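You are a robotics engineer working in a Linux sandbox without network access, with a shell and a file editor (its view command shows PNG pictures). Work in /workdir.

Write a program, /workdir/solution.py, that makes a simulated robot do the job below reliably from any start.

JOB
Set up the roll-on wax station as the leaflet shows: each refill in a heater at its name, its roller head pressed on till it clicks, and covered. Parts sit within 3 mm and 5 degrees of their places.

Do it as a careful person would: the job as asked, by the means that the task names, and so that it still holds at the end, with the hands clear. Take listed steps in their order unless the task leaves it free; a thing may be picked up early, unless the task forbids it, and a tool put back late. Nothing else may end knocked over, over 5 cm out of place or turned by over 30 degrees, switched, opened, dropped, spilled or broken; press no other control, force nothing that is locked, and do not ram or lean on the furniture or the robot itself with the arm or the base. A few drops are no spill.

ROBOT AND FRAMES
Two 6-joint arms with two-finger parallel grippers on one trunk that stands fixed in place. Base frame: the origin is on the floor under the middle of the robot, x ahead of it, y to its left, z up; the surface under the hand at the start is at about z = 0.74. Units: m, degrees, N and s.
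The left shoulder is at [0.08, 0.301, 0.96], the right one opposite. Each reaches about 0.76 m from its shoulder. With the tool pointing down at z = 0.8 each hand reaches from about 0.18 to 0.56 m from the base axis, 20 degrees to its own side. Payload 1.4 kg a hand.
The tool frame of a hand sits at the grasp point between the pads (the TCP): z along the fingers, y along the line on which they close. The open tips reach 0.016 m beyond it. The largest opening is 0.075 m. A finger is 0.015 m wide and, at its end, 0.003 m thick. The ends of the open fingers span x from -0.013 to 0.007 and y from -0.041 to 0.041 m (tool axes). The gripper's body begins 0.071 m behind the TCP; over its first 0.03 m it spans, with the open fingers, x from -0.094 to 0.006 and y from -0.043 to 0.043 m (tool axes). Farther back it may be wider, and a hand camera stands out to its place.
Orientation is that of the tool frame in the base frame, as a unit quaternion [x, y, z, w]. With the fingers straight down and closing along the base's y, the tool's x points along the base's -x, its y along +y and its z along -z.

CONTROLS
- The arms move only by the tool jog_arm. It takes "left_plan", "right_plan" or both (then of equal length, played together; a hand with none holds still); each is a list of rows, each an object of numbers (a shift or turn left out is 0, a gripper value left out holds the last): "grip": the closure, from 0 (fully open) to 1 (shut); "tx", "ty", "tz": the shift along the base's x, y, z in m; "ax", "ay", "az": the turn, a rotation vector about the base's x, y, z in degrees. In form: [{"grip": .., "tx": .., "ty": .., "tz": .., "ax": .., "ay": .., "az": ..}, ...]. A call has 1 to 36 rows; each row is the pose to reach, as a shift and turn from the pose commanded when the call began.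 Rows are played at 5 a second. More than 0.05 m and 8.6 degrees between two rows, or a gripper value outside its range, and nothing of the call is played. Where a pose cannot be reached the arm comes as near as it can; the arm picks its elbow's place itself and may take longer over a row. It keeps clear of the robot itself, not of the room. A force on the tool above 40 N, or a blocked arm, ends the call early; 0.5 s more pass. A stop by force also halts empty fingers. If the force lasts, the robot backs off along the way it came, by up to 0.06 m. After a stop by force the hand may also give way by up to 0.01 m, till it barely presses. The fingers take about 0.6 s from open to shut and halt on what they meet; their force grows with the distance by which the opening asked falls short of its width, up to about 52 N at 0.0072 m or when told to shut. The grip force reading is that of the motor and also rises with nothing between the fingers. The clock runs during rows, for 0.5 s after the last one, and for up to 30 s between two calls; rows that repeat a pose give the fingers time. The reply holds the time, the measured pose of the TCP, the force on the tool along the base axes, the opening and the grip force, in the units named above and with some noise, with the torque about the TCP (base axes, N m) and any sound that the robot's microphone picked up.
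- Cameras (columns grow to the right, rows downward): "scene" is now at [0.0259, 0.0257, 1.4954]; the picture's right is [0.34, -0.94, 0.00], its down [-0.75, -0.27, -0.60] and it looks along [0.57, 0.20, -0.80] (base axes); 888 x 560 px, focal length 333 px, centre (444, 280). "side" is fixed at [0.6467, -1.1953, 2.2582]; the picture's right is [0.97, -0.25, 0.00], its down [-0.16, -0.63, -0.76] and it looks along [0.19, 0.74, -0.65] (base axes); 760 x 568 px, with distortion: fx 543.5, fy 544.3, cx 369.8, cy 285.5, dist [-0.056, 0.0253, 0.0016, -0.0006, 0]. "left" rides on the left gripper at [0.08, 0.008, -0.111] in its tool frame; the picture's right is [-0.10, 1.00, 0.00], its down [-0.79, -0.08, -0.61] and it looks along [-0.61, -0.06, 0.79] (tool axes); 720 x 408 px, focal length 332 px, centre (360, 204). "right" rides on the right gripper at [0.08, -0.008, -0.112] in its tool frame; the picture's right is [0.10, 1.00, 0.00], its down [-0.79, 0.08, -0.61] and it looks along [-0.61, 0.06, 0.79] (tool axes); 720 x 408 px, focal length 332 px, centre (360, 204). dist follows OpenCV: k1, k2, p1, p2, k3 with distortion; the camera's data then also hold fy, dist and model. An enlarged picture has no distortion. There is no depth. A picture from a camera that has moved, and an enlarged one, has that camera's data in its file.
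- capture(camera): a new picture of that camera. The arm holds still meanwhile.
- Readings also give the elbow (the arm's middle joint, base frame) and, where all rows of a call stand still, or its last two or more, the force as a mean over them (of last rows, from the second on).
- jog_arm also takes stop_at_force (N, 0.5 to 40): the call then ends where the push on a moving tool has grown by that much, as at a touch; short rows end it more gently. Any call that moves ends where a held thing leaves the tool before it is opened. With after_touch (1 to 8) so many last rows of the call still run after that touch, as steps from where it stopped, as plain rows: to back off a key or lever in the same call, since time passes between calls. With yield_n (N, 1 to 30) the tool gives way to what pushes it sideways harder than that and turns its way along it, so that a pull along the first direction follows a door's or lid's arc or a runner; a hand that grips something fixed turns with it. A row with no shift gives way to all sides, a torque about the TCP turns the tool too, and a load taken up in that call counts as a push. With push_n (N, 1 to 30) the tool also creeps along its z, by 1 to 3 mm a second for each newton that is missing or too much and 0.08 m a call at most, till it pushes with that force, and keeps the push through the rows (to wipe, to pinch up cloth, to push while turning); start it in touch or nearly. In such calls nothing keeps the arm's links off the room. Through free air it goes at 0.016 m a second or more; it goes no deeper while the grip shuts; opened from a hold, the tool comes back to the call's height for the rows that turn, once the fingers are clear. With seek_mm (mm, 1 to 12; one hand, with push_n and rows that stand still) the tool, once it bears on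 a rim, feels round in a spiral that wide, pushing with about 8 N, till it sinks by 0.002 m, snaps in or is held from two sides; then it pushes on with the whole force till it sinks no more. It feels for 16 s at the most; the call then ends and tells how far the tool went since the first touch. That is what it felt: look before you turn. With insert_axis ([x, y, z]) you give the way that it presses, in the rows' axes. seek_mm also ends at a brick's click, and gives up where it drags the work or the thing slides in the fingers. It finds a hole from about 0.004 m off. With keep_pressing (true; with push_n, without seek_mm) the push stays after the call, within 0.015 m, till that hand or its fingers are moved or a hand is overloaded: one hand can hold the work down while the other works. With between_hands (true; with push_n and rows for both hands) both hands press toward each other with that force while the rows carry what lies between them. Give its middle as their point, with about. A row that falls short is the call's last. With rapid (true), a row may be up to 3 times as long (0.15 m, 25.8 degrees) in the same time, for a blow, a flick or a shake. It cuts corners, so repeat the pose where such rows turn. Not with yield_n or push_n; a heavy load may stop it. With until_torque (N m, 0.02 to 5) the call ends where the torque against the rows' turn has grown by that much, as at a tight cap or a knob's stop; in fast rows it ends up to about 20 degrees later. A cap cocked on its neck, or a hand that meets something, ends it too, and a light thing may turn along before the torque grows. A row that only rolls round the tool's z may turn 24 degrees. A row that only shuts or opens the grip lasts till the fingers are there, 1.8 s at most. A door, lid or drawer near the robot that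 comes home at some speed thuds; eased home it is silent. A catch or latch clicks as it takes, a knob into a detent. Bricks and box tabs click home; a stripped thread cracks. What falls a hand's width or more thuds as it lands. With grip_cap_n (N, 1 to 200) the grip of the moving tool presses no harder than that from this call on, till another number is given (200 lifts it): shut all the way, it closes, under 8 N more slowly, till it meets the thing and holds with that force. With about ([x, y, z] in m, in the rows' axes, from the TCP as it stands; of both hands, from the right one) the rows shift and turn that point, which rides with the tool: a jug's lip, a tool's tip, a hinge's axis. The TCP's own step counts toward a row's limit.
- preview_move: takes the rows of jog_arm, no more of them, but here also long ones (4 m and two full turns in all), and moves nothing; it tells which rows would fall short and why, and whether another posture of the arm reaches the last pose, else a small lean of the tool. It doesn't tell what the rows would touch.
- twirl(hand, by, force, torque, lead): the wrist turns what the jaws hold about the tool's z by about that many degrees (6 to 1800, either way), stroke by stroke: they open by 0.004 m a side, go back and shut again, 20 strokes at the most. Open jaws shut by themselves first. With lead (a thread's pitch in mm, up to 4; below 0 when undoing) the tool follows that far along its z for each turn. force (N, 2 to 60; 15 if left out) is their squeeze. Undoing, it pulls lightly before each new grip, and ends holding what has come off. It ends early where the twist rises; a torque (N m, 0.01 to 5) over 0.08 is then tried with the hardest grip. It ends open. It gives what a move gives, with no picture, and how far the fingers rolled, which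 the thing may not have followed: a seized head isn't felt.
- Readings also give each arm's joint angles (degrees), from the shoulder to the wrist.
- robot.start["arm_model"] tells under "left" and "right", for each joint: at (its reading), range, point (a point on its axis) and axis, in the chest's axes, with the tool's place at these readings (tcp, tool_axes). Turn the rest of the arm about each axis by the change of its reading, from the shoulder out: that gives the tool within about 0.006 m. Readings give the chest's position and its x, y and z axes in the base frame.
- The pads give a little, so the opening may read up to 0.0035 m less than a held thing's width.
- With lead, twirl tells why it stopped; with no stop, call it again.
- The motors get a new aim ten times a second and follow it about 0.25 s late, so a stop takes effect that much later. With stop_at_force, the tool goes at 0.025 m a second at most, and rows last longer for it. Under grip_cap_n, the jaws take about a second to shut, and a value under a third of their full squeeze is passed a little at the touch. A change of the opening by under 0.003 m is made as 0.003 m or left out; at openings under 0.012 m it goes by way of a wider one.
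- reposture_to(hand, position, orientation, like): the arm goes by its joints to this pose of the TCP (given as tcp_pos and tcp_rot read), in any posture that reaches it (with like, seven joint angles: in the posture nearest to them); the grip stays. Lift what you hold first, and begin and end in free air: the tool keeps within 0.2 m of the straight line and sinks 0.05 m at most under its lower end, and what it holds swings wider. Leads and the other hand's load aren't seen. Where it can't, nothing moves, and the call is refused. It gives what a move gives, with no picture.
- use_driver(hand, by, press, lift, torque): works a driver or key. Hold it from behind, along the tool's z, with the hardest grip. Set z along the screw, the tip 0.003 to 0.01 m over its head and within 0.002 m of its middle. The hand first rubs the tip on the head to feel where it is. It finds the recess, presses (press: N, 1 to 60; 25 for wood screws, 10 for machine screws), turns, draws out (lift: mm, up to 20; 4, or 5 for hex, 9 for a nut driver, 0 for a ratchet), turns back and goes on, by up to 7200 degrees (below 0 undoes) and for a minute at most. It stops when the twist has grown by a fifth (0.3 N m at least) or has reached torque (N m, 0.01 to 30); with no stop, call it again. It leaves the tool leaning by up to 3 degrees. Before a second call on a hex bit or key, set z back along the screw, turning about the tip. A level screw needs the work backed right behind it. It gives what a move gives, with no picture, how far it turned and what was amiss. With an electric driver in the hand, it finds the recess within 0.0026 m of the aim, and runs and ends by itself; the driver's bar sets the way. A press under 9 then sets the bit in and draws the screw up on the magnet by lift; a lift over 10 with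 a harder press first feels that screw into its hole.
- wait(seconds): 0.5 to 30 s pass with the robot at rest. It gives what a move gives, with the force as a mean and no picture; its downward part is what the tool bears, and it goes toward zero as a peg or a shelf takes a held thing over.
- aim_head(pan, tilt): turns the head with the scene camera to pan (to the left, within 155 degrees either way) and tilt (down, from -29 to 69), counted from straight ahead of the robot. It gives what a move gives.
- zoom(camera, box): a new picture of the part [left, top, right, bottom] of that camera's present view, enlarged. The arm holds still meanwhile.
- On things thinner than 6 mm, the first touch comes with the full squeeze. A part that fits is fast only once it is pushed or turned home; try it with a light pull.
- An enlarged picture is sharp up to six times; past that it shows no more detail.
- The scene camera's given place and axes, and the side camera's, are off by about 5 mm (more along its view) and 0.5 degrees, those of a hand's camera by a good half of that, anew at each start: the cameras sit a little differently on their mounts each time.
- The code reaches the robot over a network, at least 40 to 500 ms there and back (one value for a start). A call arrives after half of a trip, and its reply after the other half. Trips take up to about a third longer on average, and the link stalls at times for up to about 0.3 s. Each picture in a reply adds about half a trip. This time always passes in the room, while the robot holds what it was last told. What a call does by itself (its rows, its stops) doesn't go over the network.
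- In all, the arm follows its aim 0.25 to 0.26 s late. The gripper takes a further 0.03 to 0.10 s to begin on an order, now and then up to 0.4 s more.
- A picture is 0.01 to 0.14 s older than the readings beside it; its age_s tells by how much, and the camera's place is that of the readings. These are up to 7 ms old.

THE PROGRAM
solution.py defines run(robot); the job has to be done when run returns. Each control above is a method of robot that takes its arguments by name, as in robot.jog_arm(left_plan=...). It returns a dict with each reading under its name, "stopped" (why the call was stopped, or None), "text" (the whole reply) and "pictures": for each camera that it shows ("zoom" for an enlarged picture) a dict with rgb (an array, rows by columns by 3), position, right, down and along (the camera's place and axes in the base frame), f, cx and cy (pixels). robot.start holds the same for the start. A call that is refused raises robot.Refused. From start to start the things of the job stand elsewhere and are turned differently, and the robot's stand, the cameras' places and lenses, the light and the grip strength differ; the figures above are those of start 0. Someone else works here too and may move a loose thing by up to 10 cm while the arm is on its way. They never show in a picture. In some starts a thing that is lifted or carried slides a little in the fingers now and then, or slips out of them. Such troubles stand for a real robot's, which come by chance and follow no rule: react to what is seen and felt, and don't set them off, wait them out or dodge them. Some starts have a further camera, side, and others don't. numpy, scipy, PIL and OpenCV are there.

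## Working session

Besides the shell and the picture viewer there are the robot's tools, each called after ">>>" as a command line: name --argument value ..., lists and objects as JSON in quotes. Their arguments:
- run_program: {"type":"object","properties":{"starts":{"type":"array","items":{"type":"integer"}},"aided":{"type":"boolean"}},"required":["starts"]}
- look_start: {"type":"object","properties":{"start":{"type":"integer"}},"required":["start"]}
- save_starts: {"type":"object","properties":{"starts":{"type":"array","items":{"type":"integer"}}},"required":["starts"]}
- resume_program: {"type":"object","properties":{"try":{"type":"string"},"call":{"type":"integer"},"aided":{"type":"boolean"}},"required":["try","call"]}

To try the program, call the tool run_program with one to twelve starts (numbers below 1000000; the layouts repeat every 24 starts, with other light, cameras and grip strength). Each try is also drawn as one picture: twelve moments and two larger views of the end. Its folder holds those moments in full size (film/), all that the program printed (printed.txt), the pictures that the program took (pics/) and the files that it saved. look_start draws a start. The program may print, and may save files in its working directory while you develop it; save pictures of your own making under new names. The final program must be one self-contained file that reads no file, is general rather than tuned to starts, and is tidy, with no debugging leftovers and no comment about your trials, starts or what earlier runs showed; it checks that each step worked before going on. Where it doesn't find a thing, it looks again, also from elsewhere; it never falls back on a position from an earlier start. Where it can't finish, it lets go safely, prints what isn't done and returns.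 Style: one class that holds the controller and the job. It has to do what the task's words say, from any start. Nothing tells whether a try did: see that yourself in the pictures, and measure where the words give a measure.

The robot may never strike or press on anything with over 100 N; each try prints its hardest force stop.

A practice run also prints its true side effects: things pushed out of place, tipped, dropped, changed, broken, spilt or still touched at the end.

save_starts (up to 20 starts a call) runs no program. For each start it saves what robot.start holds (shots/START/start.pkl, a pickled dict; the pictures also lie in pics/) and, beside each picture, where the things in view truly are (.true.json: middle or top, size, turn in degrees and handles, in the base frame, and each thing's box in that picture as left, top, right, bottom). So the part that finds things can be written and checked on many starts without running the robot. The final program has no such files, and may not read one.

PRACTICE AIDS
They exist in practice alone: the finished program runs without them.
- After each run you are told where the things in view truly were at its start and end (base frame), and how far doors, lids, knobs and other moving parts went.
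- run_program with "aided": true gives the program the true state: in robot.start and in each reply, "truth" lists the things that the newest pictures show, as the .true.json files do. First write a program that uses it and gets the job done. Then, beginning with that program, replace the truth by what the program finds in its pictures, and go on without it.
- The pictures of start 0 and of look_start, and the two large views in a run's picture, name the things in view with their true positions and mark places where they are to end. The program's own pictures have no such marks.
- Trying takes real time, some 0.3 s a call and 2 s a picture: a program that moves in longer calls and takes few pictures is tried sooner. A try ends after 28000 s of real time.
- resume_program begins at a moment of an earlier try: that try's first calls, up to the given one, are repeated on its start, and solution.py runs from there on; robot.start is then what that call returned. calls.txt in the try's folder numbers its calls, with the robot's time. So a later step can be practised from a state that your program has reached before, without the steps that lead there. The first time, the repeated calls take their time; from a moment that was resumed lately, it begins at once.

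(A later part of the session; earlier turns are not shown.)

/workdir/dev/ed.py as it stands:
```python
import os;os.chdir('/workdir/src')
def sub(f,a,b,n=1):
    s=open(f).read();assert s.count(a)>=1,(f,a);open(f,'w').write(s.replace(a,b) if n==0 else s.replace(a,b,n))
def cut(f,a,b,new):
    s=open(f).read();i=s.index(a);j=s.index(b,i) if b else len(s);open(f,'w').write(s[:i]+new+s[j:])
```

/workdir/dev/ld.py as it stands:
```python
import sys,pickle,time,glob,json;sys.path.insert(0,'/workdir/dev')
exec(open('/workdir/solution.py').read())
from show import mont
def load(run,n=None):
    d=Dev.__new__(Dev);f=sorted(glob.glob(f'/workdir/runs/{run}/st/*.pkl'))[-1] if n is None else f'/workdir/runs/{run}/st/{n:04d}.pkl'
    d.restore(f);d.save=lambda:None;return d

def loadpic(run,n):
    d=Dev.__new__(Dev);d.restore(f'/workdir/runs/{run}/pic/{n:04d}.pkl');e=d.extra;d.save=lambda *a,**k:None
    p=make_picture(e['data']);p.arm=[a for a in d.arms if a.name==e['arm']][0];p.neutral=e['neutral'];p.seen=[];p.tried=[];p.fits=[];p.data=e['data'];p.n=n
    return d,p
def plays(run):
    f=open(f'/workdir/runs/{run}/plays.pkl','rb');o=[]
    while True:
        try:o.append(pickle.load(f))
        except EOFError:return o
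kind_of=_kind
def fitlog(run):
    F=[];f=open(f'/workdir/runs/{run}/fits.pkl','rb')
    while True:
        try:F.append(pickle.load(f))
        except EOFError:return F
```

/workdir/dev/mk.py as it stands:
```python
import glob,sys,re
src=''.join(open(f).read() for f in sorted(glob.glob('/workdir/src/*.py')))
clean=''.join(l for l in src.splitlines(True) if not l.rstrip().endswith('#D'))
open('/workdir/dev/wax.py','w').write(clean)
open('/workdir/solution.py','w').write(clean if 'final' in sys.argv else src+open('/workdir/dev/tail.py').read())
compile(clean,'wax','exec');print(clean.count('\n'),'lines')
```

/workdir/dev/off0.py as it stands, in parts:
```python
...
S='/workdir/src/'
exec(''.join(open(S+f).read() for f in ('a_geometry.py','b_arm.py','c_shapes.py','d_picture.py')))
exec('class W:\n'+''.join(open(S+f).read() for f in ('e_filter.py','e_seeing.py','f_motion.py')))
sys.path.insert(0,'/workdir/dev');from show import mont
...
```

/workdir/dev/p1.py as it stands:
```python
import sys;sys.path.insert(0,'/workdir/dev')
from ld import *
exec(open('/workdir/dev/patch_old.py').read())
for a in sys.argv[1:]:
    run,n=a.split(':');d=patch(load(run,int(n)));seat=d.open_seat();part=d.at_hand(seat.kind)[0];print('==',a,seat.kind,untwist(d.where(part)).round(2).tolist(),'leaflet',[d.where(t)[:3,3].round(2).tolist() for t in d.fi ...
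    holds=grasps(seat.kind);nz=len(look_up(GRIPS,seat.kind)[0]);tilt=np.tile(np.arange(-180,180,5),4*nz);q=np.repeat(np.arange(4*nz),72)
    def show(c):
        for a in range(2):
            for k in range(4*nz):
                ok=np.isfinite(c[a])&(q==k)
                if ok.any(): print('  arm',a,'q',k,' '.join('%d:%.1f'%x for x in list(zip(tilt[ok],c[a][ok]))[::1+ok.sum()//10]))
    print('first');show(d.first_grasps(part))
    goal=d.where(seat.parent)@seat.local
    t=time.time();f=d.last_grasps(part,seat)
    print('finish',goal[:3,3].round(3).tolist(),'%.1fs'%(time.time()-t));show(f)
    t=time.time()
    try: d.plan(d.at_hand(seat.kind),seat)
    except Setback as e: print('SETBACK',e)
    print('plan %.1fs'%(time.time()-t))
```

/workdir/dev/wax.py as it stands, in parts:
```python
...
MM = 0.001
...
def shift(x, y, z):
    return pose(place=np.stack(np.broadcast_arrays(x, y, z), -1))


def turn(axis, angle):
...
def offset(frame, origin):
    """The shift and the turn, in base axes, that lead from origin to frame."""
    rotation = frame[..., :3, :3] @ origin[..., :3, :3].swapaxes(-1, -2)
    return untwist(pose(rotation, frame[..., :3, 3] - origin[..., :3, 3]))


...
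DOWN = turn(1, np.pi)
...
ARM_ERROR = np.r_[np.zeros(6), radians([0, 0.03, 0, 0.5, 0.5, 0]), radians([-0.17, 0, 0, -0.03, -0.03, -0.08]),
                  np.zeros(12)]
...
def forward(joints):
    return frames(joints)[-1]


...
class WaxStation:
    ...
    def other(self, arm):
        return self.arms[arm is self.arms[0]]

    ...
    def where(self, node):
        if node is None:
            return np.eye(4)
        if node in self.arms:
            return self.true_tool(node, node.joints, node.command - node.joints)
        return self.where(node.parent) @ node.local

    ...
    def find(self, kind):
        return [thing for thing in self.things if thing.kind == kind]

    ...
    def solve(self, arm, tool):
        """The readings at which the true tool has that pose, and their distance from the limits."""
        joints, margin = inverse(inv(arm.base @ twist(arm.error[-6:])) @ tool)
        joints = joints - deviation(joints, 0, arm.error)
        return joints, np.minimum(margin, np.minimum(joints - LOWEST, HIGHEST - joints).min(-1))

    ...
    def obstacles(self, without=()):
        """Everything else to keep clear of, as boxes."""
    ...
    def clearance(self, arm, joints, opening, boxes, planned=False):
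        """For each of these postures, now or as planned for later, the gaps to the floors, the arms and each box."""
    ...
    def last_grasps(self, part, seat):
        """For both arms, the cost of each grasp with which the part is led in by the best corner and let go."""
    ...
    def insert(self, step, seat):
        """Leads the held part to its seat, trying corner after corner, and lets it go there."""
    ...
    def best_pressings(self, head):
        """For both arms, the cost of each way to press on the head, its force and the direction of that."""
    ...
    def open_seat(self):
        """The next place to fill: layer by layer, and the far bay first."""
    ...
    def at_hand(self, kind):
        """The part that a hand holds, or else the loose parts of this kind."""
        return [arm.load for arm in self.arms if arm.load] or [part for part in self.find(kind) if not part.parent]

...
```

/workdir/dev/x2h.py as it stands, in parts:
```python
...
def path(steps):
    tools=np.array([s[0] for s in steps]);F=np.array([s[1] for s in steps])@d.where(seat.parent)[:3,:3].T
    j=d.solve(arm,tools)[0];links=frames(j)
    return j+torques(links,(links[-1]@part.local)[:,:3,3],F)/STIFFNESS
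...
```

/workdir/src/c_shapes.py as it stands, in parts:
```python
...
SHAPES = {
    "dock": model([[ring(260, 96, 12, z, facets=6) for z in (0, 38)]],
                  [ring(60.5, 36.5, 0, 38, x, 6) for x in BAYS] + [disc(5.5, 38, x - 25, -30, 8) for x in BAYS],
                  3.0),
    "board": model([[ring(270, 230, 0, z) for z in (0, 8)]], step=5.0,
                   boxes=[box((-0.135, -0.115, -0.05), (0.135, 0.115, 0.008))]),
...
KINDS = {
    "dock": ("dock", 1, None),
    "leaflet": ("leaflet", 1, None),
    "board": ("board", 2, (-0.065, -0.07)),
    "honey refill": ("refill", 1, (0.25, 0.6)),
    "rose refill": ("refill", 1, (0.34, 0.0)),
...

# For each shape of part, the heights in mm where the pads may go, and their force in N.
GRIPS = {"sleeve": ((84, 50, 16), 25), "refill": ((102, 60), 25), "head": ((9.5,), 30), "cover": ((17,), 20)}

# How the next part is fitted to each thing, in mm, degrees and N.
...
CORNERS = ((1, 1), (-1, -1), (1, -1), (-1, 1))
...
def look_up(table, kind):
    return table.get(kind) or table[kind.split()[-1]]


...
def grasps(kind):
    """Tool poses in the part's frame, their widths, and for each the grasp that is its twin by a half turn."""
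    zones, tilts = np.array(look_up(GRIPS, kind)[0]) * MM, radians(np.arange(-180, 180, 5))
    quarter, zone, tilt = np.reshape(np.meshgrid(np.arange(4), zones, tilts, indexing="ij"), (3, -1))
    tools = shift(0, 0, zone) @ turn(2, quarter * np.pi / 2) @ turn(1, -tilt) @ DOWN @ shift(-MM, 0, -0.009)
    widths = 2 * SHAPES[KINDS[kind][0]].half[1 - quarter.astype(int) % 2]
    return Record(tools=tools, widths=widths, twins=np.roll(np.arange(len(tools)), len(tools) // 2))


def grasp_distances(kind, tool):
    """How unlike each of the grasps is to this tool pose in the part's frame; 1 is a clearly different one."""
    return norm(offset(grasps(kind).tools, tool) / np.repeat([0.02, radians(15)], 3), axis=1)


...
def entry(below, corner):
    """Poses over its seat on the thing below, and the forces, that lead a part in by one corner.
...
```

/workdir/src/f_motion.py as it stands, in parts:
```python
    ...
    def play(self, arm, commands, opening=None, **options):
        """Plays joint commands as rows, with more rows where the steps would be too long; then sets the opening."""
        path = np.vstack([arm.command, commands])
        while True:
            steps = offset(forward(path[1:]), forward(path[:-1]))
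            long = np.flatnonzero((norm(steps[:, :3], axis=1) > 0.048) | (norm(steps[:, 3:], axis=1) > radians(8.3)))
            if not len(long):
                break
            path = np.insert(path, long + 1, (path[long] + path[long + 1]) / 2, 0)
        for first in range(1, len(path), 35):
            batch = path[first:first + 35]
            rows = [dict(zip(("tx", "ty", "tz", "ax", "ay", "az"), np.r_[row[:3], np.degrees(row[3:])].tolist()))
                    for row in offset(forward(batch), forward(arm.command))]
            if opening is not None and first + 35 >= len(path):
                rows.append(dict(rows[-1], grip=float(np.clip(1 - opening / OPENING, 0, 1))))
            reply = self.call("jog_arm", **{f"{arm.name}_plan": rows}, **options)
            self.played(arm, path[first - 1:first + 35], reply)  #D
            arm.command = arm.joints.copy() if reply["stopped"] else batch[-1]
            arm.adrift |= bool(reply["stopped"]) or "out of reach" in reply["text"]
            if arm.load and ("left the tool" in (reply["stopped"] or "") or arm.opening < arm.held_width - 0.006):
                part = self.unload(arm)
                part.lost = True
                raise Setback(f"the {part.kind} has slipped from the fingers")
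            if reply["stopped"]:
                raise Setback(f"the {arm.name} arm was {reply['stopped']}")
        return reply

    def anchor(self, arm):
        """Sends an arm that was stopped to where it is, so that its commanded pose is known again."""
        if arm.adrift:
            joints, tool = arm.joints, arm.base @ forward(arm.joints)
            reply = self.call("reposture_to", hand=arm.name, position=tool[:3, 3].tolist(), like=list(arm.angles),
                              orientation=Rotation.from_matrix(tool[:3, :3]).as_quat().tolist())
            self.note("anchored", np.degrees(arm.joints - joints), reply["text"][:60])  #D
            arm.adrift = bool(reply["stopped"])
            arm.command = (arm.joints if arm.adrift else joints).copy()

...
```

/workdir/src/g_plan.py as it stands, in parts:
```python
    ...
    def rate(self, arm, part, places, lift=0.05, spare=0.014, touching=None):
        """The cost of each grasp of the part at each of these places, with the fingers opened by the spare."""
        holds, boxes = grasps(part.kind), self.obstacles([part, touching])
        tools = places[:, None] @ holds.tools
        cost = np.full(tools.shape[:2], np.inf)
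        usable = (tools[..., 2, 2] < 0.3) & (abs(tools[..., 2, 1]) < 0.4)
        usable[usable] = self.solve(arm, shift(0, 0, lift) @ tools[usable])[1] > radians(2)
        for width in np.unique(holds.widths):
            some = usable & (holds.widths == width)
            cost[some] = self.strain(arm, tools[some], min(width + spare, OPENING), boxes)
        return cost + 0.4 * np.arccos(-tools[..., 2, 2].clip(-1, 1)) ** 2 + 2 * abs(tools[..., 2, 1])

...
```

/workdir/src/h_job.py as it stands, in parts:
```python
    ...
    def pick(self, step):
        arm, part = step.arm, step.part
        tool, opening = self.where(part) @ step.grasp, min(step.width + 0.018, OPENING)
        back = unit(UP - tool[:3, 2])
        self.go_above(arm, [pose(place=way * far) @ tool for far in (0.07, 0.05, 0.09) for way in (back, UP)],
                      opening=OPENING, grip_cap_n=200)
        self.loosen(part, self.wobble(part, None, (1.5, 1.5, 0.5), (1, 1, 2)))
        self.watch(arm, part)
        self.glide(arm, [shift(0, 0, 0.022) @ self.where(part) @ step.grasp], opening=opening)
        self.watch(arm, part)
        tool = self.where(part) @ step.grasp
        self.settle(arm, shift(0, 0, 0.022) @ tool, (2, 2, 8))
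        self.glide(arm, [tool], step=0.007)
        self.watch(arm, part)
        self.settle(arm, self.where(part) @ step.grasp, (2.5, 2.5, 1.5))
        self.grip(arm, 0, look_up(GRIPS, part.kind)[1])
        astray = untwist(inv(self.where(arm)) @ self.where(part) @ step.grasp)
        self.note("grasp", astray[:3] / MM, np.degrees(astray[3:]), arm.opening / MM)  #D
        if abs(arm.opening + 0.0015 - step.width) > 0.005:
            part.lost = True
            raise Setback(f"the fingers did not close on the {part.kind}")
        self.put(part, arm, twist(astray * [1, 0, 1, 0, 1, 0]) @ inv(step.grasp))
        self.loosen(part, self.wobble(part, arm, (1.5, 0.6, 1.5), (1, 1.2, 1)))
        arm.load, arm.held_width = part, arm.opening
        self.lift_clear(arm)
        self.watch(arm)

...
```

```bash
cd /workdir; export OMP_NUM_THREADS=1; cat > /tmp/a.py <<'E'
import sys;sys.path.insert(0,'/workdir/dev')
from ld import *
for run in sys.argv[1:]:
  for side in('right','left'):
    P=[r for r in plays(run) if r['arm']==side and not any(w in r['who'] for w in('bear','push','grip','let_go'))]
    print(run,side)
    for i in range(0,len(P),12):
        Q=P[i:i+12];lag=np.array([r['path'][-1]-r['q'] for r in Q]);off=np.array([offset(forward(r['path'][-1]),forward(r['q'])) for r in Q])
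        print('  ',Q[0]['n'],np.degrees(np.median(lag,0)),np.median(off,0)*[1e3,1e3,1e3,57,57,57],'bend %.0f min %.0f'%(np.median([np.degrees(r['q'][2])+76 for r in Q]),min(np.degrees(r['path'][:,2].min())+76 for r in Q)))
E
python3 /tmp/a.py 028_start1; grep -n "TEXT\|anchored\|STOP" runs/028_start1/log.txt | cut -c1-200
```

```text
028_start1 right
   2 [-0.  -0.5  1.  -1.2 -0.4  0.4] [ 1.   0.6 -0.3 -0.6 -0.6  0.2] bend 58 min 15
   175 [ 0.5 -1.   1.  -1.6 -0.8  0.6] [ 1.2  1.4  4.7 -0.3 -1.3  0.3] bend 113 min 44
   196 [ 0.6 -1.1  0.1 -1.1 -1.4  0.1] [ 3.8  2.2 12.1 -0.6 -1.7 -0.2] bend 57 min 21
   220 [ 0.5 -1.5  0.5 -1.4 -0.9  0.4] [ 3.2  1.6 12.8 -0.1 -1.9  0.2] bend 58 min 22
   246 [ 0.2 -2.   1.9 -2.  -0.5  0.2] [ 1.5  2.  10.4 -0.5 -2.2  0.2] bend 53 min 29
   266 [ 0.2 -0.7  0.6 -1.4 -0.2  0.2] [ 0.2  1.8  3.  -0.7 -0.4  0. ] bend 111 min 41
   292 [ 0.3 -0.4  1.2 -0.7 -0.9  0.2] [ 0.2  0.7  4.6 -0.6 -0.6  0.2] bend 29 min 15
   323 [ 0.4 -1.4  1.1 -1.2 -1.1 -0. ] [ 1.2  1.4  6.3 -0.6 -1.3  0.1] bend 28 min 13
   345 [ 0.7 -1.   0.5 -0.7 -0.7 -0.6] [ 0.9  1.4  2.8 -0.9 -0.8  0.2] bend 60 min 49
   367 [ 0.4  0.4  0.8 -0.5 -0.8 -0. ] [ 0.1  0.5 -2.1 -0.8 -0.   0.3] bend 57 min 51
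   391 [ 0.4 -0.5  0.9 -0.9 -0.6  0.1] [ 0.2  1.   2.4 -0.5 -0.6  0.3] bend 28 min 11
   419 [ 0.4 -1.5  1.  -0.8 -1.   0.2] [ 0.9  0.1  8.1 -1.  -0.7  0.3] bend 63 min 30
   440 [ 0.5 -1.   0.6 -0.5 -1.3 -0.1] [ 0.5  0.5 -2.2 -1.3 -1.   0.6] bend 62 min 49
   462 [ 0.2 -0.1  1.2 -1.5 -0.3  0. ] [ 0.4  0.8 -1.5  0.  -0.9  0.4] bend 45 min 22
   494 [ 0.2 -1.7  2.5 -2.2 -0.5  0.1] [-0.5  0.2  3.6  0.5 -0.6 -0.2] bend 31 min 16
   512 [ 0.2 -1.6  2.  -1.9 -0.6  0.4] [ 0.5  0.1  6.1 -0.4 -1.4  0. ] bend 17 min 11
   538 [ 0.1 -2.   3.3 -2.3 -0.5  0.2] [ 0.2 -0.4  8.  -0.3 -1.3 -0.1] bend 11 min 7
   564 [ 0.3 -1.4  1.7 -1.5 -0.6  0.3] [-0.4  1.   5.4 -0.4 -1.6  0.2] bend 52 min 8
028_start1 left
   1 [ 0.1  0.1 -0.3 -0.3 -0.   0.1] [ 0.5 -0.3  0.4  0.2 -0.6  0.1] bend 97 min 41
   46 [ 0.2 -1.3 -0.6 -0.7  0.1  0.1] [ 7.2 -2.  15.  -0.7 -2.   0. ] bend 51 min 14
   72 [-0.2 -1.4 -0.2 -0.7  0.2  0.1] [ 5.4 -2.9 11.6 -0.5 -1.7  0.1] bend 53 min 12
   98 [ 0.2 -0.  -0.1 -0.1 -0.1  0. ] [-0.5  1.1 -3.2 -0.2 -0.1  0.2] bend 42 min 30
   123 [-0.2  0.5 -0.3 -0.3 -0.1 -0. ] [ 1.3 -0.  -0.2 -0.3 -0.7 -0.1] bend 47 min 33
   150 [-0.2 -1.3 -0.2 -0.9 -0.4 -0. ] [ 2.1 -6.3 15.  -1.9 -1.8 -0.4] bend 59 min 58
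94:[105 224s] STOP stopped in row 9 (left hand): the held thing left the tool; the commanded pose is now the measured one
101:[112 246s] anchored [-0.1  0.1 -0.1  0.1  0.1 -0.1] clock: 246.3
234:[334 654s] TEXT ['heard: snap'] {'heard': 'snap'}
287:[427 827s] TEXT ['heard: snap'] {'heard': 'snap'}
324:[489 943s] TEXT ['heard: snap'] {'heard': 'snap'}
```

```bash
cd /workdir; export OMP_NUM_THREADS=1; cat > /tmp/b.py <<'E'
import sys;sys.path.insert(0,'/workdir/dev')
from ld import *
for r in plays('028_start1'):
    if r['arm']=='right' and r['n']<185: print(r['n'],r['who'][-3:],np.degrees(r['path'][-1]-r['q']),np.degrees(r['path'][-1]-r['path'][-2]),np.degrees(r['q']))
for run in sorted(glob.glob('/workdir/runs/028*'))+sorted(glob.glob('/workdir/runs/024*')):
  run=run.split('/')[-1];A=plays(run)
  print(run,[(r['n'],r['arm']) for r in A if r['stopped']])
  for side in('right','left'):
    P=[r for r in A if r['arm']==side and not any(w in r['who'] for w in('bear','push','grip','let_go'))]
    lag=np.array([r['path'][-1]-r['q'] for r in P]);print('    ',side,len(P),np.degrees(np.mean(lag,0)),np.degrees(np.std(lag,0)))
E
python3 /tmp/b.py
```

```text
2 ['park', 'travel', 'follow'] [-0.4 -0.6  0.5 -0.2  0.8  0.6] [-0.5 -0.4  0.3 -0.3  1.3  1.2] [-47.7 -10.4  14.6 -19.6  42.6  68.7]
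23 ['dock_views', 'aim', 'follow'] [ 0.3  0.6 -0.6  0.4 -0.6 -0.4] [ 1.7  0.7 -0.7  0.1 -0.9 -1.7] [ 19.2  16.  -12.2 -15.7   8.8   5.7]
25 ['survey', 'aim', 'follow'] [-0.2  0.4 -0.  -0.  -0.7  0.4] [-0.2  0.2 -0.   0.2 -1.5  1.1] [ 15.4  20.7 -13.3 -10.7 -18.3  25.9]
31 ['survey', 'aim', 'follow'] [-0.2  0.5  0.3  0.1  0.6  0.2] [-1.4  0.3  0.1  0.1  1.4  1. ] [-22.   29.6 -11.4  -7.7  17.8  50.9]
37 ['park', 'travel', 'follow'] [-0.3 -0.7  0.7 -0.7  0.6  0.1] [-1.  -1.6  1.  -0.5  1.   0.7] [-47.8 -10.3  14.4 -19.2  42.8  69.1]
162 ['pick', 'go_above', 'follow'] [ 0.4 -0.3  1.3 -1.8 -0.6 -0.1] [ 0.8  1.5 -1.5 -0.2 -1.1 -1.7] [-17.7  48.  -41.3 -25.9   1.8   6.1]
164 ['pick', 'glide', 'follow'] [ 0.3 -0.8  2.9 -2.5 -0.7  0.4] [ 0.   1.1  0.7 -1.7 -0.1  0.1] [-17.5  53.5 -39.9 -31.1   1.8   6.5]
166 ['pick', 'glide', 'follow'] [ 0.2 -2.5  2.8 -2.5 -0.5  0.4] [-0.1 -0.6  2.4 -2.4 -0.   0.1] [-17.7  53.1 -34.5 -36.5   1.9   6.6]
168 ['advance', 'pick', 'settle'] [ 0.2 -2.6  2.9 -2.6 -0.4  0.4] [ 0.  -1.8  2.6 -2.2  0.   0. ] [-17.7  51.4 -32.1 -38.7   1.8   6.5]
169 ['advance', 'pick', 'grip'] [ 0.4 -2.1  1.7 -1.5 -0.6  0.3] [0. 0. 0. 0. 0. 0.] [-17.8  50.9 -30.8 -39.8   1.9   6.7]
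170 ['lift', 'glide', 'follow'] [ 0.1 -0.4  0.9 -1.2 -0.4 -0.1] [-0.1  1.4 -2.7  2.5  0.  -0.1] [-18.5  52.1 -43.3 -26.8   2.1   6.6]
172 ['set_down', 'go_above', 'follow'] [-0.1 -1.9  1.4 -1.4  1.2  0.6] [ 0.  -0.2  5.  -4.8  0.   0. ] [ 10.2  40.  -21.1 -20.9  19.1  79.5]
174 ['set_down', 'glide', 'follow'] [-0.4 -0.   1.1 -1.2  1.3  0.8] [-0.2  0.4  2.2 -2.9  0.4  0.2] [  9.8  41.6 -14.2 -29.4  19.2  79.5]
175 ['set_down', 'glide', 'follow'] [-0.4 -1.   1.5 -1.8  1.3  0.7] [-0.  -0.1  1.1 -1.5  0.5  0.2] [  9.8  41.3 -13.  -31.   19.3  79.5]
176 ['advance', 'set_down', 'settle'] [-0.3 -0.5  1.5 -2.3  1.9  0.8] [ 0.   0.   1.  -1.3  0.9  0.3] [  9.7  40.8 -12.1 -31.8  19.6  79.7]
177 ['advance', 'set_down', 'let_go'] [-0.3 -0.6  0.8 -0.9  0.7  0.5] [0. 0. 0. 0. 0. 0.] [  9.7  40.9 -12.2 -31.6  19.5  79.8]
178 ['lift', 'glide', 'follow'] [ 0.2 -1.7  0.3 -0.5  0.3  0.4] [ 0.1 -0.2 -2.2  2.5 -0.1 -0. ] [ 10.   39.3 -22.3 -19.   19.2  79.5]
179 ['<genexpr>', 'aim', 'follow'] [ 0.1 -1.4  0.4 -0.5  0.3  0.4] [ 0.7 -0.  -0.5  0.7 -1.8 -1. ] [ 22.3  38.9 -32.4  -6.1 -13.2  60.6]
182 ['pick', 'go_above', 'follow'] [ 0.2 -1.   0.9 -1.4 -1.  -0. ] [-0.2 -1.1  2.3 -2.7 -0.  -2.3] [ 17.    4.6  38.  -90.  -13.9 -11.8]
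184 ['pick', 'glide', 'follow'] [ 0.2  0.3 -0.  -1.6 -0.3  0.6] [-0.3  2.2 -0.5 -1.8  0.3  0.3] [ 14.8  15.8  36.1 -98.6 -12.  -10.4]
028_start1 [(105, 'left')]
     right 212 [ 0.3 -1.   1.1 -1.3 -0.6  0.1] [0.3 1.2 1.4 1.3 0.7 0.4]
     left 66 [-0.  -0.6  0.  -0.4  0.   0.6] [0.3 1.6 1.9 1.2 0.7 4.8]
028_start10 []
     right 165 [-0.  -0.1  0.  -0.5  0.1 -0. ] [0.3 1.  0.7 0.7 0.5 0.4]
     left 60 [ 0.  -0.3 -0.2 -0.1  0.2  0.1] [0.2 1.1 0.8 0.6 0.5 0.3]
028_start11 []
     right 112 [ 0.1 -0.1 -0.1 -0.3  0.   0. ] [0.2 0.9 0.6 0.7 0.4 0.4]
     left 99 [-0.  -0.2 -0.  -0.2  0.   0. ] [0.3 1.  0.7 0.6 0.4 0.3]
028_start6 []
     right 141 [-0.1 -0.1  0.  -0.3  0.1  0.1] [0.2 1.1 0.7 1.2 0.6 0.4]
     left 101 [ 0.1 -0.1 -0.1 -0.2 -0.1 -0. ] [0.2 1.  0.7 0.7 0.6 0.4]
028_start8 []
     right 118 [-0.  -0.1 -0.1 -0.4 -0.  -0. ] [0.2 1.1 0.7 0.7 0.5 0.3]
     left 107 [-0.   0.  -0.3 -0.1  0.   0. ] [0.2 1.1 0.7 0.7 0.5 0.4]
028_start9 []
     right 151 [-0.1 -0.1 -0.2 -0.2  0.1 -0.1] [0.2 1.1 0.9 0.8 0.5 0.4]
     left 103 [ 0.  -0.3  0.1 -0.5  0.  -0. ] [0.3 1.1 0.8 0.7 0.5 0.4]
024_start1 [(605, 'right')]
     right 192 [-0.1  0.7 -1.2 -4.6 -0.1 -3. ] [ 0.5  5.8  8.7 38.4  1.  22.6]
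     left 68 [ 0.  -0.3 -0.2 -0.5 -0.   0.1] [0.3 1.1 0.6 0.8 0.5 0.3]
024_start3 []
     right 180 [-0.  -0.2 -0.2 -0.2  0.1  0.1] [0.2 1.  0.6 0.7 0.5 0.3]
     left 159 [ 0.  -0.  -0.2 -0.2 -0.1 -0. ] [0.2 1.  0.7 0.7 0.5 0.3]
024_start4 []
     right 320 [-0.  -0.1 -0.3 -0.1  0.   0.1] [0.3 1.1 0.8 0.7 0.5 0.3]
     left 55 [-0.   0.1 -0.  -0.4 -0.   0.1] [0.3 1.1 0.7 1.  0.4 0.4]
024_start5 []
     right 150 [-0.1 -0.4  0.4 -0.7  0.1 -0. ] [0.3 1.  0.8 0.8 0.5 0.4]
     left 151 [ 0.1 -0.2 -0.1 -0.2 -0.1 -0.1] [0.2 1.1 0.8 0.8 0.5 0.3]
024_start6 [(171, 'right')]
     right 266 [ 0.  -0.1 -0.2 -0.   0.  -0. ] [0.3 0.9 0.7 0.7 0.7 0.4]
     left 100 [ 0.1 -0.4  0.2 -0.4 -0.2 -0.4] [0.5 1.  0.8 0.9 0.9 0.6]
024_start7 []
     right 144 [-0.1 -0.  -0.1 -0.1  0.2 -0. ] [0.2 0.9 0.7 0.7 0.6 0.4]
     left 94 [-0.  -0.1 -0.2 -0.2 -0.1  0. ] [0.2 1.  0.7 0.6 0.5 0.3]
```

```bash
cd /workdir; export OMP_NUM_THREADS=1; python3 - <<'E'
exec(open('/workdir/dev/ed.py').read())
sub('f_motion.py','''            arm.command = arm.joints.copy() if reply["stopped"] else batch[-1]
''','''            arm.command = batch[-1]
            for each in self.arms if reply["stopped"] else ():
                each.command = each.joints.copy()
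''')
sub('f_motion.py','''            joints, tool = arm.joints, arm.base @ forward(arm.joints)
''','''            self.play(self.other(arm), [self.other(arm).joints])
            joints, tool = arm.joints, arm.base @ forward(arm.joints)
''')
E
grep "plan \|pressing" runs/028_start1/log.txt | cut -c1-150 | head -24; cat > dev/p5.py <<'E'
"""far-bay feasibility over synthetic dock poses: RUN N"""
import sys;sys.path.insert(0,'/workdir/dev')
from ld import *
for N in sys.argv[2:]:
  d=load(sys.argv[1],int(N));dock=d.find('dock')[0];leaf=d.find('leaflet')[0];d.seats={}
  for a in d.arms: a.error=ARM_ERROR.copy()
  seat=d.open_seat();print('==',seat.kind)
  holds=grasps(seat.kind);n=len(holds.tools)//72;tilt=np.tile(np.arange(-180,180,5),n);q=np.repeat(np.arange(n),72)
  for x,y,yaw in((.543,-.067,0),(.54,0,0),(.54,0,8),(.56,-.05,0),(.56,-.05,-8),(.56,0,0),(.56,0,8),(.57,0,0)):
    dock.local=shift(x,y,dock.local[2,3])@turn(2,radians(yaw));leaf.local[1,3]=y
    part=d.at_hand(seat.kind)[0];f=d.last_grasps(part,seat);goal=d.where(seat.parent)@seat.local
    s=''
    for a in range(2):
        for k in range(n):
            ok=np.isfinite(f[a])&(q==k)
            if ok.any(): s+=' | %s q%d %d..%d best %d:%.1f'%('LR'[a],k,tilt[ok].min(),tilt[ok].max(),tilt[ok][f[a][ok].argmin()],f[a][ok].min())
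    if 'head' in seat.kind:
        old=part.local;part.local=goal;c,F,_=d.best_pressings(part);part.local=old;i=np.unravel_index(c.argmin(),c.shape);s+=' PRESS %.1f %.0fN'%(c.min(),F[i])
    print(x,y,yaw,'R%.3f'%min(np.hypot(goal[0,3]-.06,goal[1,3]-v) for v in(.3,-.3)),s)
E
python3 dev/mk.py; python3 dev/p5.py 028_start1 37 133 275
```

```text
[37 101s] plan sleeve [50. 23. 75.] up 1.0 left FINAL cost 2.1 w35 tilt pick 55 put 55
[66 147s] plan sleeve [45. 34. 75.] up 1.0 left FINAL cost 1.0 w35 tilt pick 35 put 35
[95 201s] plan sleeve [63. 29. 76.] up 0.2 left stage [50. 26. 77.] cost 3.5 w59 tilt pick 29 put 15
[110 233s] plan sleeve [57. 27. 77.] up -0.0 left stage [50. 26. 77.] cost 4.1 w59 tilt pick 20 put 20
[133 282s] plan sleeve [49. 26. 77.] up -0.0 left FINAL cost 1.8 w59 tilt pick -45 put 45
[160 333s] plan aloe refill [ 55. -45.  75.] up 1.0 right stage [ 49. -20.  74.] cost 3.4 w49 tilt pick 20 put 20
[181 379s] plan aloe refill [ 49. -20.  74.] up 1.0 right FINAL cost 1.8 w25 tilt pick 50 put 50
[212 431s] plan rose refill [ 55. -36.  75.] up 1.0 right FINAL cost 1.0 w25 tilt pick 35 put 35
[243 481s] plan honey refill [ 57. -29.  75.] up 1.0 right FINAL cost 0.7 w49 tilt pick 25 put 25
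[275 534s] plan narrow head [ 41. -40.  76.] up -0.5 right stage [ 52. -39.  75.] cost 4.7 w49 tilt pick -38 put 57
[294 582s] plan narrow head [ 52. -39.  75.] up 1.0 right FINAL cost 1.7 w25 tilt pick 45 put 45
[320 632s] pressing right 1.5 27.8 39.7 20.0
[336 658s] plan medium head [ 44. -31.  76.] up -0.3 right stage [ 40. -21.  76.] cost 4.3 w49 tilt pick 2 put 2
[357 696s] plan medium head [ 40. -21.  76.] up -0.3 right stage [ 52. -29.  75.] cost 3.5 w49 tilt pick -33 put 47
[385 753s] plan medium head [ 52. -29.  75.] up 1.0 right FINAL cost 0.9 w25 tilt pick 25 put 25
[416 809s] pressing right 0.5 28.0 28.9 15.0
[429 831s] plan wide head [ 44. -46.  76.] up -0.3 right stage [ 40. -21.  76.] cost 3.9 w49 tilt pick 2 put 2
[453 873s] plan wide head [ 40. -21.  76.] up -0.3 right FINAL cost 3.4 w49 tilt pick -38 put 70
[480 924s] pressing right 0.1 28.0 11.2 5.0
[491 947s] plan cover [41. 24. 75.] up 1.0 right FINAL cost 2.0 w25 tilt pick 45 put 45
[512 981s] plan cover [62. -6. 98.] up 1.0 right FINAL cost 2.5 w25 tilt pick 46 put 45
[517 988s] plan cover [62. -6. 99.] up 1.0 right FINAL cost 3.5 w25 tilt pick 47 put 45
[533 1025s] plan cover [62. -7. 96.] up 1.0 right FINAL cost 4.5 w25 tilt pick 43 put 45
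[538 1037s] plan cover [62. -6. 99.] up 1.0 right FINAL cost 5.5 w25 tilt pick 47 put 45
1816 lines
== sleeve
0.543 -0.067 0 R0.616  | L q0 60..70 best 60:2.0 | L q1 55..60 best 55:1.8 | L q9 85..90 best 85:6.2 | R q0 40..70 best 40:1.0 | R q1 40..60 best 40:1.0
0.54 0 0 R0.637  | L q0 45..70 best 45:1.2 | L q1 45..60 best 45:1.2 | L q9 80..80 best 80:6.0 | R q0 50..70 best 50:1.4 | R q1 45..60 best 45:1.3
0.54 0 8 R0.630  | L q0 50..70 best 50:1.4 | L q1 45..60 best 45:1.2 | L q9 65..85 best 65:2.6 | L q10 60..70 best 60:2.4 | R q0 45..70 best 45:1.3 | R q1 45..60 best 45:1.2
0.56 -0.05 0 R0.639  | L q0 60..70 best 60:2.0 | L q1 55..60 best 55:1.9 | R q0 45..70 best 45:1.2 | R q1 45..60 best 45:1.2
0.56 -0.05 -8 R0.634  | L q0 60..70 best 60:2.0 | L q1 55..60 best 55:1.8 | R q0 45..70 best 45:1.2 | R q1 45..60 best 45:1.2 | R q3 75..85 best 75:3.3 | R q4 70..75 best 70:3.2
0.56 0 0 R0.655  | L q0 50..70 best 50:1.5 | L q1 50..60 best 50:1.4 | R q0 55..70 best 55:1.6 | R q1 50..60 best 50:1.5
0.56 0 8 R0.648  | L q0 50..70 best 50:1.5 | L q1 50..60 best 50:1.5 | L q9 75..85 best 75:3.3 | L q10 70..70 best 70:3.1 | R q0 50..70 best 50:1.5 | R q1 50..60 best 50:1.4
0.57 0 0 R0.664  | L q0 55..70 best 55:1.7 | L q1 50..60 best 50:1.5 | R q0 55..70 best 55:1.7 | R q1 55..60 best 55:1.7
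== sleeve
0.543 -0.067 0 R0.464  | L q0 25..90 best 25:0.4 | L q1 20..75 best 20:0.4 | L q9 25..85 best 25:0.8 | L q10 20..70 best 45:1.9 | R q0 5..85 best 5:0.2 | R q1 0..75 best 10:0.2 | R q3 0..75 best 0:0.4 | R q4 -5..75 best 0:1.6 | R q9 -70..0 best -10:0.8 | R q10 -70..0 best -15:2.0
0.54 0 0 R0.492  | L q0 10..85 best 10:0.2 | L q1 10..75 best 10:0.2 | L q3 -40..-35 best -35:3.3 | L q4 -40..-35 best -40:4.0 | L q9 10..85 best 10:0.5 | L q10 5..70 best 10:1.6 | R q0 15..85 best 15:0.3 | R q1 10..75 best 10:0.2 | R q3 15..90 best 15:0.5 | R q4 10..75 best 10:1.7
0.54 0 8 R0.492  | L q0 15..90 best 15:0.2 | L q1 10..75 best 10:0.2 | L q9 15..75 best 15:0.5 | L q10 10..65 best 10:1.7 | R q0 10..85 best 10:0.2 | R q1 10..75 best 10:0.2 | R q3 10..75 best 10:0.5 | R q4 5..75 best 5:1.6 | R q9 -70..5 best -10:0.6 | R q10 -70..5 best -10:1.9
0.56 -0.05 0 R0.488  | L q0 25..90 best 25:0.5 | L q1 20..75 best 20:0.4 | L q9 25..85 best 25:0.8 | L q10 25..70 best 45:1.9 | R q0 10..85 best 10:0.2 | R q1 5..75 best 10:0.2 | R q3 10..75 best 10:0.4 | R q4 5..75 best 5:1.6 | R q9 -65..-5 best -15:0.9 | R q10 -65..-5 best -15:2.1
0.56 -0.05 -8 R0.495  | L q0 20..90 best 20:0.4 | L q1 20..75 best 20:0.4 | L q3 -65..-10 best -15:0.8 | L q4 -65..-5 best -15:2.1 | L q9 30..80 best 30:0.9 | L q10 25..70 best 45:1.9 | R q0 10..90 best 10:0.2 | R q1 10..75 best 10:0.2 | R q3 10..90 best 10:0.5 | R q4 10..75 best 10:1.6
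0.56 0 0 R0.509  | L q0 15..90 best 15:0.3 | L q1 10..75 best 15:0.3 | L q3 -45..-25 best -30:2.3 | L q4 -45..-25 best -40:3.2 | L q9 15..85 best 15:0.6 | L q10 10..70 best 15:1.7 | R q0 15..90 best 15:0.3 | R q1 15..75 best 15:0.3 | R q3 20..90 best 20:0.6 | R q4 15..75 best 15:1.7
0.56 0 8 R0.509  | L q0 20..90 best 20:0.3 | L q1 15..75 best 15:0.3 | L q9 20..80 best 20:0.6 | L q10 15..70 best 15:1.7 | R q0 15..85 best 15:0.3 | R q1 10..75 best 15:0.3 | R q3 20..75 best 20:0.6 | R q4 10..75 best 15:1.7 | R q9 -75..0 best -10:0.6 | R q10 -70..5 best -10:1.8
0.57 0 0 R0.517  | L q0 20..90 best 20:0.3 | L q1 15..75 best 15:0.3 | L q3 -50..-20 best -30:1.9 | L q4 -50..-20 best -40:2.9 | L q9 20..85 best 20:0.6 | L q10 15..70 best 15:1.8 | R q0 20..90 best 20:0.4 | R q1 15..75 best 15:0.3 | R q3 20..90 best 20:0.7 | R q4 20..75 best 20:1.8 | R q9 -35..-30 best -30:3.1 | R q10 -35..-30 best -35:4.4
== narrow head
0.543 -0.067 0 R0.616  | R q2 45..50 best 45:1.4 PRESS 1.7 28N
0.54 0 0 R0.637  | L q2 50..50 best 50:2.4 | R q2 50..50 best 50:2.5 PRESS 3.9 23N
0.54 0 8 R0.630  | L q1 70..100 best 70:3.2 | L q2 50..50 best 50:2.4 | R q2 50..50 best 50:2.4 PRESS 3.1 25N
0.56 -0.05 0 R0.639  | R q2 50..50 best 50:2.4 PRESS 3.7 24N
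0.56 -0.05 -8 R0.634  | R q2 50..50 best 50:2.4 | R q3 75..85 best 75:4.2 PRESS 3.7 24N
0.56 0 0 R0.655  PRESS 5.4 21N
0.56 0 8 R0.648  | L q1 75..105 best 75:4.0 PRESS 4.8 22N
0.57 0 0 R0.664  PRESS 5.9 20N
```

```bash
cd /workdir; export OMP_NUM_THREADS=1; python3 - <<'E'
exec(open('/workdir/dev/ed.py').read())
sub('c_shapes.py','''# For each shape of part, the heights in mm where the pads may go, and their force in N.
GRIPS = {"sleeve": ((84, 50, 16), 25), "refill": ((102, 60), 25), "head": ((9.5,), 30), "cover": ((17,), 20)}
''','''# For each shape of part: the heights in mm where the pads may go, how far from the middle toward the hand
# (1 is the edge), and their force in N.
GRIPS = {
    "sleeve": Record(heights=(84, 50, 16), skews=(0,), force=25),
    "refill": Record(heights=(102, 60), skews=(0,), force=25),
    "head": Record(heights=(9.5,), skews=(0, 0.6), force=30),
    "cover": Record(heights=(17,), skews=(0, 0.6), force=20),
}
''')
cut('c_shapes.py','''    zones, tilts = np.array(look_up''','''

def grasp_distances''','''    how, half = look_up(GRIPS, kind), SHAPES[KINDS[kind][0]].half
    quarter, height, skew, tilt = np.reshape(np.meshgrid(np.arange(4), how.heights, how.skews,
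                                                         radians(np.arange(-180, 180, 5)), indexing="ij"), (4, -1))
    across = quarter.astype(int) % 2
    tools = (turn(2, quarter * np.pi / 2) @ shift(-skew * half[across], 0, height * MM) @ turn(1, -tilt) @ DOWN
             @ shift(-MM, 0, -0.009))
    return Record(tools=tools, widths=2 * half[1 - across], costs=skew * (0.7 + 3 * across),
                  twins=np.roll(np.arange(len(tools)), len(tools) // 2))
''')
sub('g_plan.py','''        return cost + 0.4 * np.arccos(-tools[..., 2, 2].clip(-1, 1)) ** 2 + 2 * abs(tools[..., 2, 1])''','''        return cost + holds.costs + 0.4 * np.arccos(-tools[..., 2, 2].clip(-1, 1)) ** 2 + 2 * abs(tools[..., 2, 1])''')
sub('h_job.py','look_up(GRIPS, part.kind)[1]','look_up(GRIPS, part.kind).force')
sub('../dev/p1.py','nz=len(look_up(GRIPS,seat.kind)[0])','nz=len(holds.tools)//288')
E
python3 dev/mk.py; python3 dev/p5.py 028_start1 181 275 491
```

```text
1825 lines
== aloe refill
0.543 -0.067 0 R0.616  | L q2 90..95 best 90:7.4 | L q3 85..85 best 85:7.6 | R q4 50..55 best 50:1.5
0.54 0 0 R0.637  | L q4 55..55 best 55:1.8 | R q4 55..55 best 55:1.8
0.54 0 8 R0.630  | L q2 75..100 best 75:3.4 | L q3 70..85 best 70:4.2 | L q4 55..55 best 55:1.8 | R q4 55..55 best 55:1.8
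0.56 -0.05 0 R0.639  | R q4 55..55 best 55:1.8
0.56 -0.05 -8 R0.634  | R q4 55..55 best 55:1.8 | R q6 85..85 best 85:6.9 | R q7 75..85 best 75:5.2
0.56 0 0 R0.655 
0.56 0 8 R0.648  | L q2 80..100 best 80:4.5 | L q3 75..85 best 75:4.7
0.57 0 0 R0.664 
== narrow head
0.543 -0.067 0 R0.616  | R q4 45..50 best 45:1.4 | R q5 40..50 best 40:1.7 PRESS 1.7 28N
0.54 0 0 R0.637  | L q4 50..50 best 50:2.4 | L q5 45..50 best 45:2.0 | R q4 50..50 best 50:2.5 | R q5 50..50 best 50:2.8 PRESS 3.9 23N
0.54 0 8 R0.630  | L q2 70..100 best 70:3.2 | L q3 65..100 best 65:5.2 | L q4 50..50 best 50:2.4 | L q5 50..50 best 50:2.8 | R q4 50..50 best 50:2.4 | R q5 45..50 best 45:2.2 PRESS 3.1 25N
0.56 -0.05 0 R0.639  | R q4 50..50 best 50:2.4 | R q5 45..50 best 45:1.9 PRESS 3.7 24N
0.56 -0.05 -8 R0.634  | R q4 50..50 best 50:2.4 | R q5 45..50 best 45:2.0 | R q6 75..85 best 75:4.2 | R q7 75..75 best 75:6.8 PRESS 3.7 24N
0.56 0 0 R0.655  | L q5 50..50 best 50:2.8 | R q5 50..50 best 50:3.0 PRESS 5.4 21N
0.56 0 8 R0.648  | L q2 75..105 best 75:4.0 | L q3 75..100 best 75:5.9 | L q5 50..50 best 50:3.0 | R q5 50..50 best 50:2.8 PRESS 4.8 22N
0.57 0 0 R0.664  | L q5 50..50 best 50:3.0 PRESS 5.9 20N
== cover
0.543 -0.067 0 R0.616  | L q2 90..90 best 90:7.9 | L q3 90..90 best 90:9.9 | R q4 45..45 best 45:1.5 | R q5 40..45 best 40:1.6
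0.54 0 0 R0.637 
0.54 0 8 R0.630  | L q2 70..100 best 70:3.1 | L q3 70..100 best 70:5.3
0.56 -0.05 0 R0.639 
0.56 -0.05 -8 R0.634  | R q6 75..85 best 75:4.2 | R q7 75..80 best 75:6.5
0.56 0 0 R0.655 
0.56 0 8 R0.648  | L q2 75..105 best 75:4.1 | L q3 75..105 best 75:5.9
0.57 0 0 R0.664 
```

```bash
cd /workdir; export OMP_NUM_THREADS=1; cat > dev/p6.py <<'E'
"""what binds at the far bay: RUN N x y yaw"""
import sys;sys.path.insert(0,'/workdir/dev')
from ld import *
d=load(sys.argv[1],int(sys.argv[2]));dock=d.find('dock')[0];leaf=d.find('leaflet')[0];d.seats={}
for a in d.arms: a.error=ARM_ERROR.copy()
x,y,yaw=map(float,sys.argv[3:6]);dock.local=shift(x,y,dock.local[2,3])@turn(2,radians(yaw));leaf.local[1,3]=y
seat=d.open_seat();how=seat.how;part=d.at_hand(seat.kind)[0];holds=grasps(seat.kind);home=d.where(seat.parent)@seat.local
arm=d.arms[1];T=home@holds.tools;boxes=d.obstacles([part,seat.parent])
for g in np.flatnonzero((T[:,0,2]>.6)&(T[:,0,2]<.9)&(T[:,2,2]<0)&(T[:,2,0]<0)):
    s='%d tilt %.0f tcp %s '%(g//72,np.degrees(np.arccos(-T[g,2,2])),(T[g,:3,3]-home[:3,3])/MM)
    for P in [home@entry(seat.parent.kind,c).poses@holds.tools[g] for c in CORNERS]+[home[None]@shift(0,0,np.array([how.drop,how.depth+25])*MM)@holds.tools[g]]:
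        j,m=d.solve(arm,P);gap=d.clearance(arm,j,holds.widths[g],boxes,True)[:,1:].min(1);s+='| m%5.1f@%2d g%5.1f@%2d '%(np.degrees(m.min()),m.argmin(),gap.min()/MM,gap.argmin())
    print(s)
E
python3 dev/p6.py 028_start1 491 .54 0 0; python3 dev/p6.py 028_start1 491 .56 0 0;python3 dev/p6.py 028_start1 181 .56 0 0
```

```text
4 tilt 40 tcp [-5.   0.  24.5] | m -5.7@18 g  3.1@42 | m -5.7@ 0 g  2.5@ 5 | m -5.7@ 0 g  3.1@42 | m -5.7@ 0 g  5.1@49 | m -5.7@ 0 g  5.1@ 0 
4 tilt 45 tcp [-5.7  0.  24.1] | m -5.7@39 g  5.1@34 | m -5.7@ 0 g  9.7@27 | m -5.7@ 0 g  5.1@34 | m -5.7@ 0 g  9.3@22 | m -5.7@ 0 g 11.4@ 0 
4 tilt 50 tcp [-6.3  0.  23.6] | m  4.5@42 g -8.1@34 | m -5.7@ 0 g -0.1@49 | m  4.5@42 g -8.1@34 | m -5.7@15 g -0.1@49 | m -0.2@ 1 g -0.1@ 0 
4 tilt 55 tcp [-6.8  0.  23. ] | m 12.6@42 g-20.5@22 | m -5.7@ 0 g-13.1@42 | m 12.6@42 g-20.5@22 | m  1.7@20 g-13.1@42 | m 10.7@ 1 g-13.1@ 0 
4 tilt 60 tcp [-7.3  0.  22.4] | m 18.0@42 g-23.8@12 | m -0.6@ 0 g-18.2@41 | m 18.0@42 g-23.8@11 | m 11.3@20 g-18.2@41 | m 16.7@ 1 g-18.2@ 0 
5 tilt 40 tcp [-19.7   0.   24.5] | m -5.7@36 g  7.4@42 | m -5.7@ 0 g -0.3@ 5 | m -5.7@ 0 g  7.4@42 | m -5.7@ 0 g 10.6@49 | m -5.7@ 0 g 10.6@ 0 
5 tilt 45 tcp [-20.4   0.   24.1] | m -2.3@42 g  3.3@35 | m -5.7@ 0 g 11.5@ 5 | m -5.7@ 0 g  3.3@35 | m -5.7@ 0 g 13.1@49 | m -5.7@ 1 g 13.1@ 0 
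5 tilt 50 tcp [-21.    0.   23.6] | m 10.1@42 g -9.9@35 | m -5.7@ 0 g -0.1@42 | m 10.1@42 g -9.9@35 | m -5.7@19 g -0.1@42 | m  7.4@ 1 g -0.1@ 0 
5 tilt 55 tcp [-21.5   0.   23. ] | m 16.3@42 g-21.8@21 | m -5.7@ 0 g-13.1@42 | m 16.3@42 g-21.8@21 | m  8.2@20 g-13.1@42 | m 14.6@ 1 g-13.1@ 0 
5 tilt 60 tcp [-22.    0.   22.4] | m 20.9@42 g-22.7@11 | m  6.7@ 0 g-18.2@42 | m 20.9@42 g-22.7@11 | m 15.0@20 g-18.2@42 | m 19.7@ 1 g-18.2@ 0 
4 tilt 40 tcp [-5.   0.  24.5] | m -5.7@ 0 g  5.4@38 | m -5.7@ 0 g  3.4@30 | m -5.7@ 0 g  5.4@38 | m -5.7@ 0 g  1.9@20 | m -5.7@ 0 g  9.7@ 0 
4 tilt 45 tcp [-5.7  0.  24.1] | m -5.7@19 g  2.3@35 | m -5.7@ 0 g  2.3@ 5 | m -5.7@ 0 g  2.3@35 | m -5.7@ 0 g  6.5@49 | m -5.7@ 0 g  6.5@ 0 
4 tilt 50 tcp [-6.3  0.  23.6] | m -5.7@40 g -8.1@34 | m -5.7@ 0 g -0.5@49 | m -5.7@ 0 g -8.1@34 | m -5.7@ 0 g -0.5@49 | m -5.7@ 0 g -0.5@ 0 
4 tilt 55 tcp [-6.8  0.  23. ] | m  5.9@42 g-20.5@20 | m -5.7@ 0 g-13.1@49 | m  5.9@42 g-20.5@22 | m -5.7@16 g-13.1@49 | m  2.9@ 1 g-13.1@ 0 
4 tilt 60 tcp [-7.3  0.  22.4] | m 13.1@42 g-23.8@12 | m -5.7@ 0 g-18.2@41 | m 13.1@42 g-23.8@11 | m  3.7@20 g-18.2@41 | m 11.8@ 1 g-18.2@ 0 
5 tilt 40 tcp [-19.7   0.   24.5] | m -5.7@17 g 10.3@37 | m -5.7@ 0 g -0.2@31 | m -5.7@ 0 g 10.3@37 | m -5.7@ 0 g -1.6@20 | m -5.7@ 0 g 12.9@ 0 
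5 tilt 45 tcp [-20.4   0.   24.1] | m -5.7@37 g  3.3@35 | m -5.7@ 0 g -0.7@ 5 | m -5.7@ 0 g  3.3@35 | m -5.7@ 0 g 10.2@49 | m -5.7@ 0 g 10.2@ 0 
5 tilt 50 tcp [-21.    0.   23.6] | m  1.4@42 g -9.9@35 | m -5.7@ 0 g -0.1@49 | m  1.4@42 g -9.9@35 | m -5.7@14 g -0.1@49 | m -5.7@ 1 g -0.1@ 0 
5 tilt 55 tcp [-21.5   0.   23. ] | m 11.1@42 g-21.8@21 | m -5.7@ 0 g-13.1@42 | m 11.1@42 g-21.8@21 | m -5.7@20 g-13.1@42 | m  9.1@ 1 g-13.1@ 0 
5 tilt 60 tcp [-22.    0.   22.4] | m 16.8@42 g-22.7@11 | m -5.7@ 0 g-18.2@42 | m 16.8@42 g-22.7@11 | m  9.5@20 g-18.2@42 | m 15.5@ 1 g-18.2@ 0 
4 tilt 40 tcp [ -5.    0.  109.5] | m -5.7@ 0 g 45.4@27 | m -5.7@ 0 g 44.7@13 | m -5.7@ 0 g 45.0@13 | m -5.7@ 0 g 45.3@20 | m -5.7@ 0 g 27.0@ 0 
4 tilt 45 tcp [ -5.7   0.  109.1] | m -5.7@17 g 45.0@27 | m -5.7@ 0 g 44.5@13 | m -5.7@ 0 g 44.4@ 5 | m -5.7@ 0 g 44.9@20 | m -5.7@ 0 g 35.5@ 0 
4 tilt 50 tcp [ -6.3   0.  108.6] | m -5.7@19 g 44.3@27 | m -5.7@ 0 g 44.0@20 | m -5.7@ 0 g 43.6@ 5 | m -5.7@ 0 g 44.2@20 | m -5.7@ 1 g 25.2@ 0 
4 tilt 55 tcp [ -6.8   0.  108. ] | m  1.4@27 g 50.1@27 | m -5.7@ 0 g 43.1@20 | m -5.7@ 0 g 43.8@ 0 | m -5.7@ 0 g 44.3@16 | m -5.7@ 1 g 11.8@ 0 
4 tilt 60 tcp [ -7.3   0.  107.4] | m 11.1@27 g 57.5@27 | m -5.7@ 0 g 42.4@17 | m  9.7@ 0 g 56.5@ 0 | m  7.3@ 0 g 56.6@13 | m  6.1@ 1 g -1.8@ 0 
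5 tilt 40 tcp [-5.   0.  67.5] | m -5.7@ 0 g 39.3@27 | m -5.7@ 0 g 18.7@13 | m -5.7@ 0 g 37.2@20 | m -5.7@ 0 g 39.3@27 | m -5.7@ 0 g  5.5@ 0 
5 tilt 45 tcp [-5.7  0.  67.1] | m -5.7@18 g 40.8@27 | m -5.7@ 0 g 25.7@13 | m -5.7@ 0 g 40.3@13 | m -5.7@ 0 g 40.8@20 | m -5.7@ 0 g -4.1@ 0 
5 tilt 50 tcp [-6.3  0.  66.6] | m -5.7@26 g 40.0@27 | m -5.7@ 0 g 39.1@13 | m -5.7@ 0 g 39.3@13 | m -5.7@ 0 g 39.9@20 | m -5.7@ 1 g-16.8@ 0 
5 tilt 55 tcp [-6.8  0.  66. ] | m  8.9@27 g 32.6@13 | m -5.7@ 0 g 39.1@18 | m  7.5@ 0 g 32.6@13 | m  5.3@ 0 g 40.8@20 | m  3.9@ 1 g-27.5@ 0 
5 tilt 60 tcp [-7.3  0.  65.4] | m 15.2@27 g 19.2@13 | m -5.7@ 0 g 27.3@20 | m 14.5@ 0 g 19.2@13 | m 12.9@ 0 g 27.3@27 | m 12.3@ 1 g-27.5@ 0 
```

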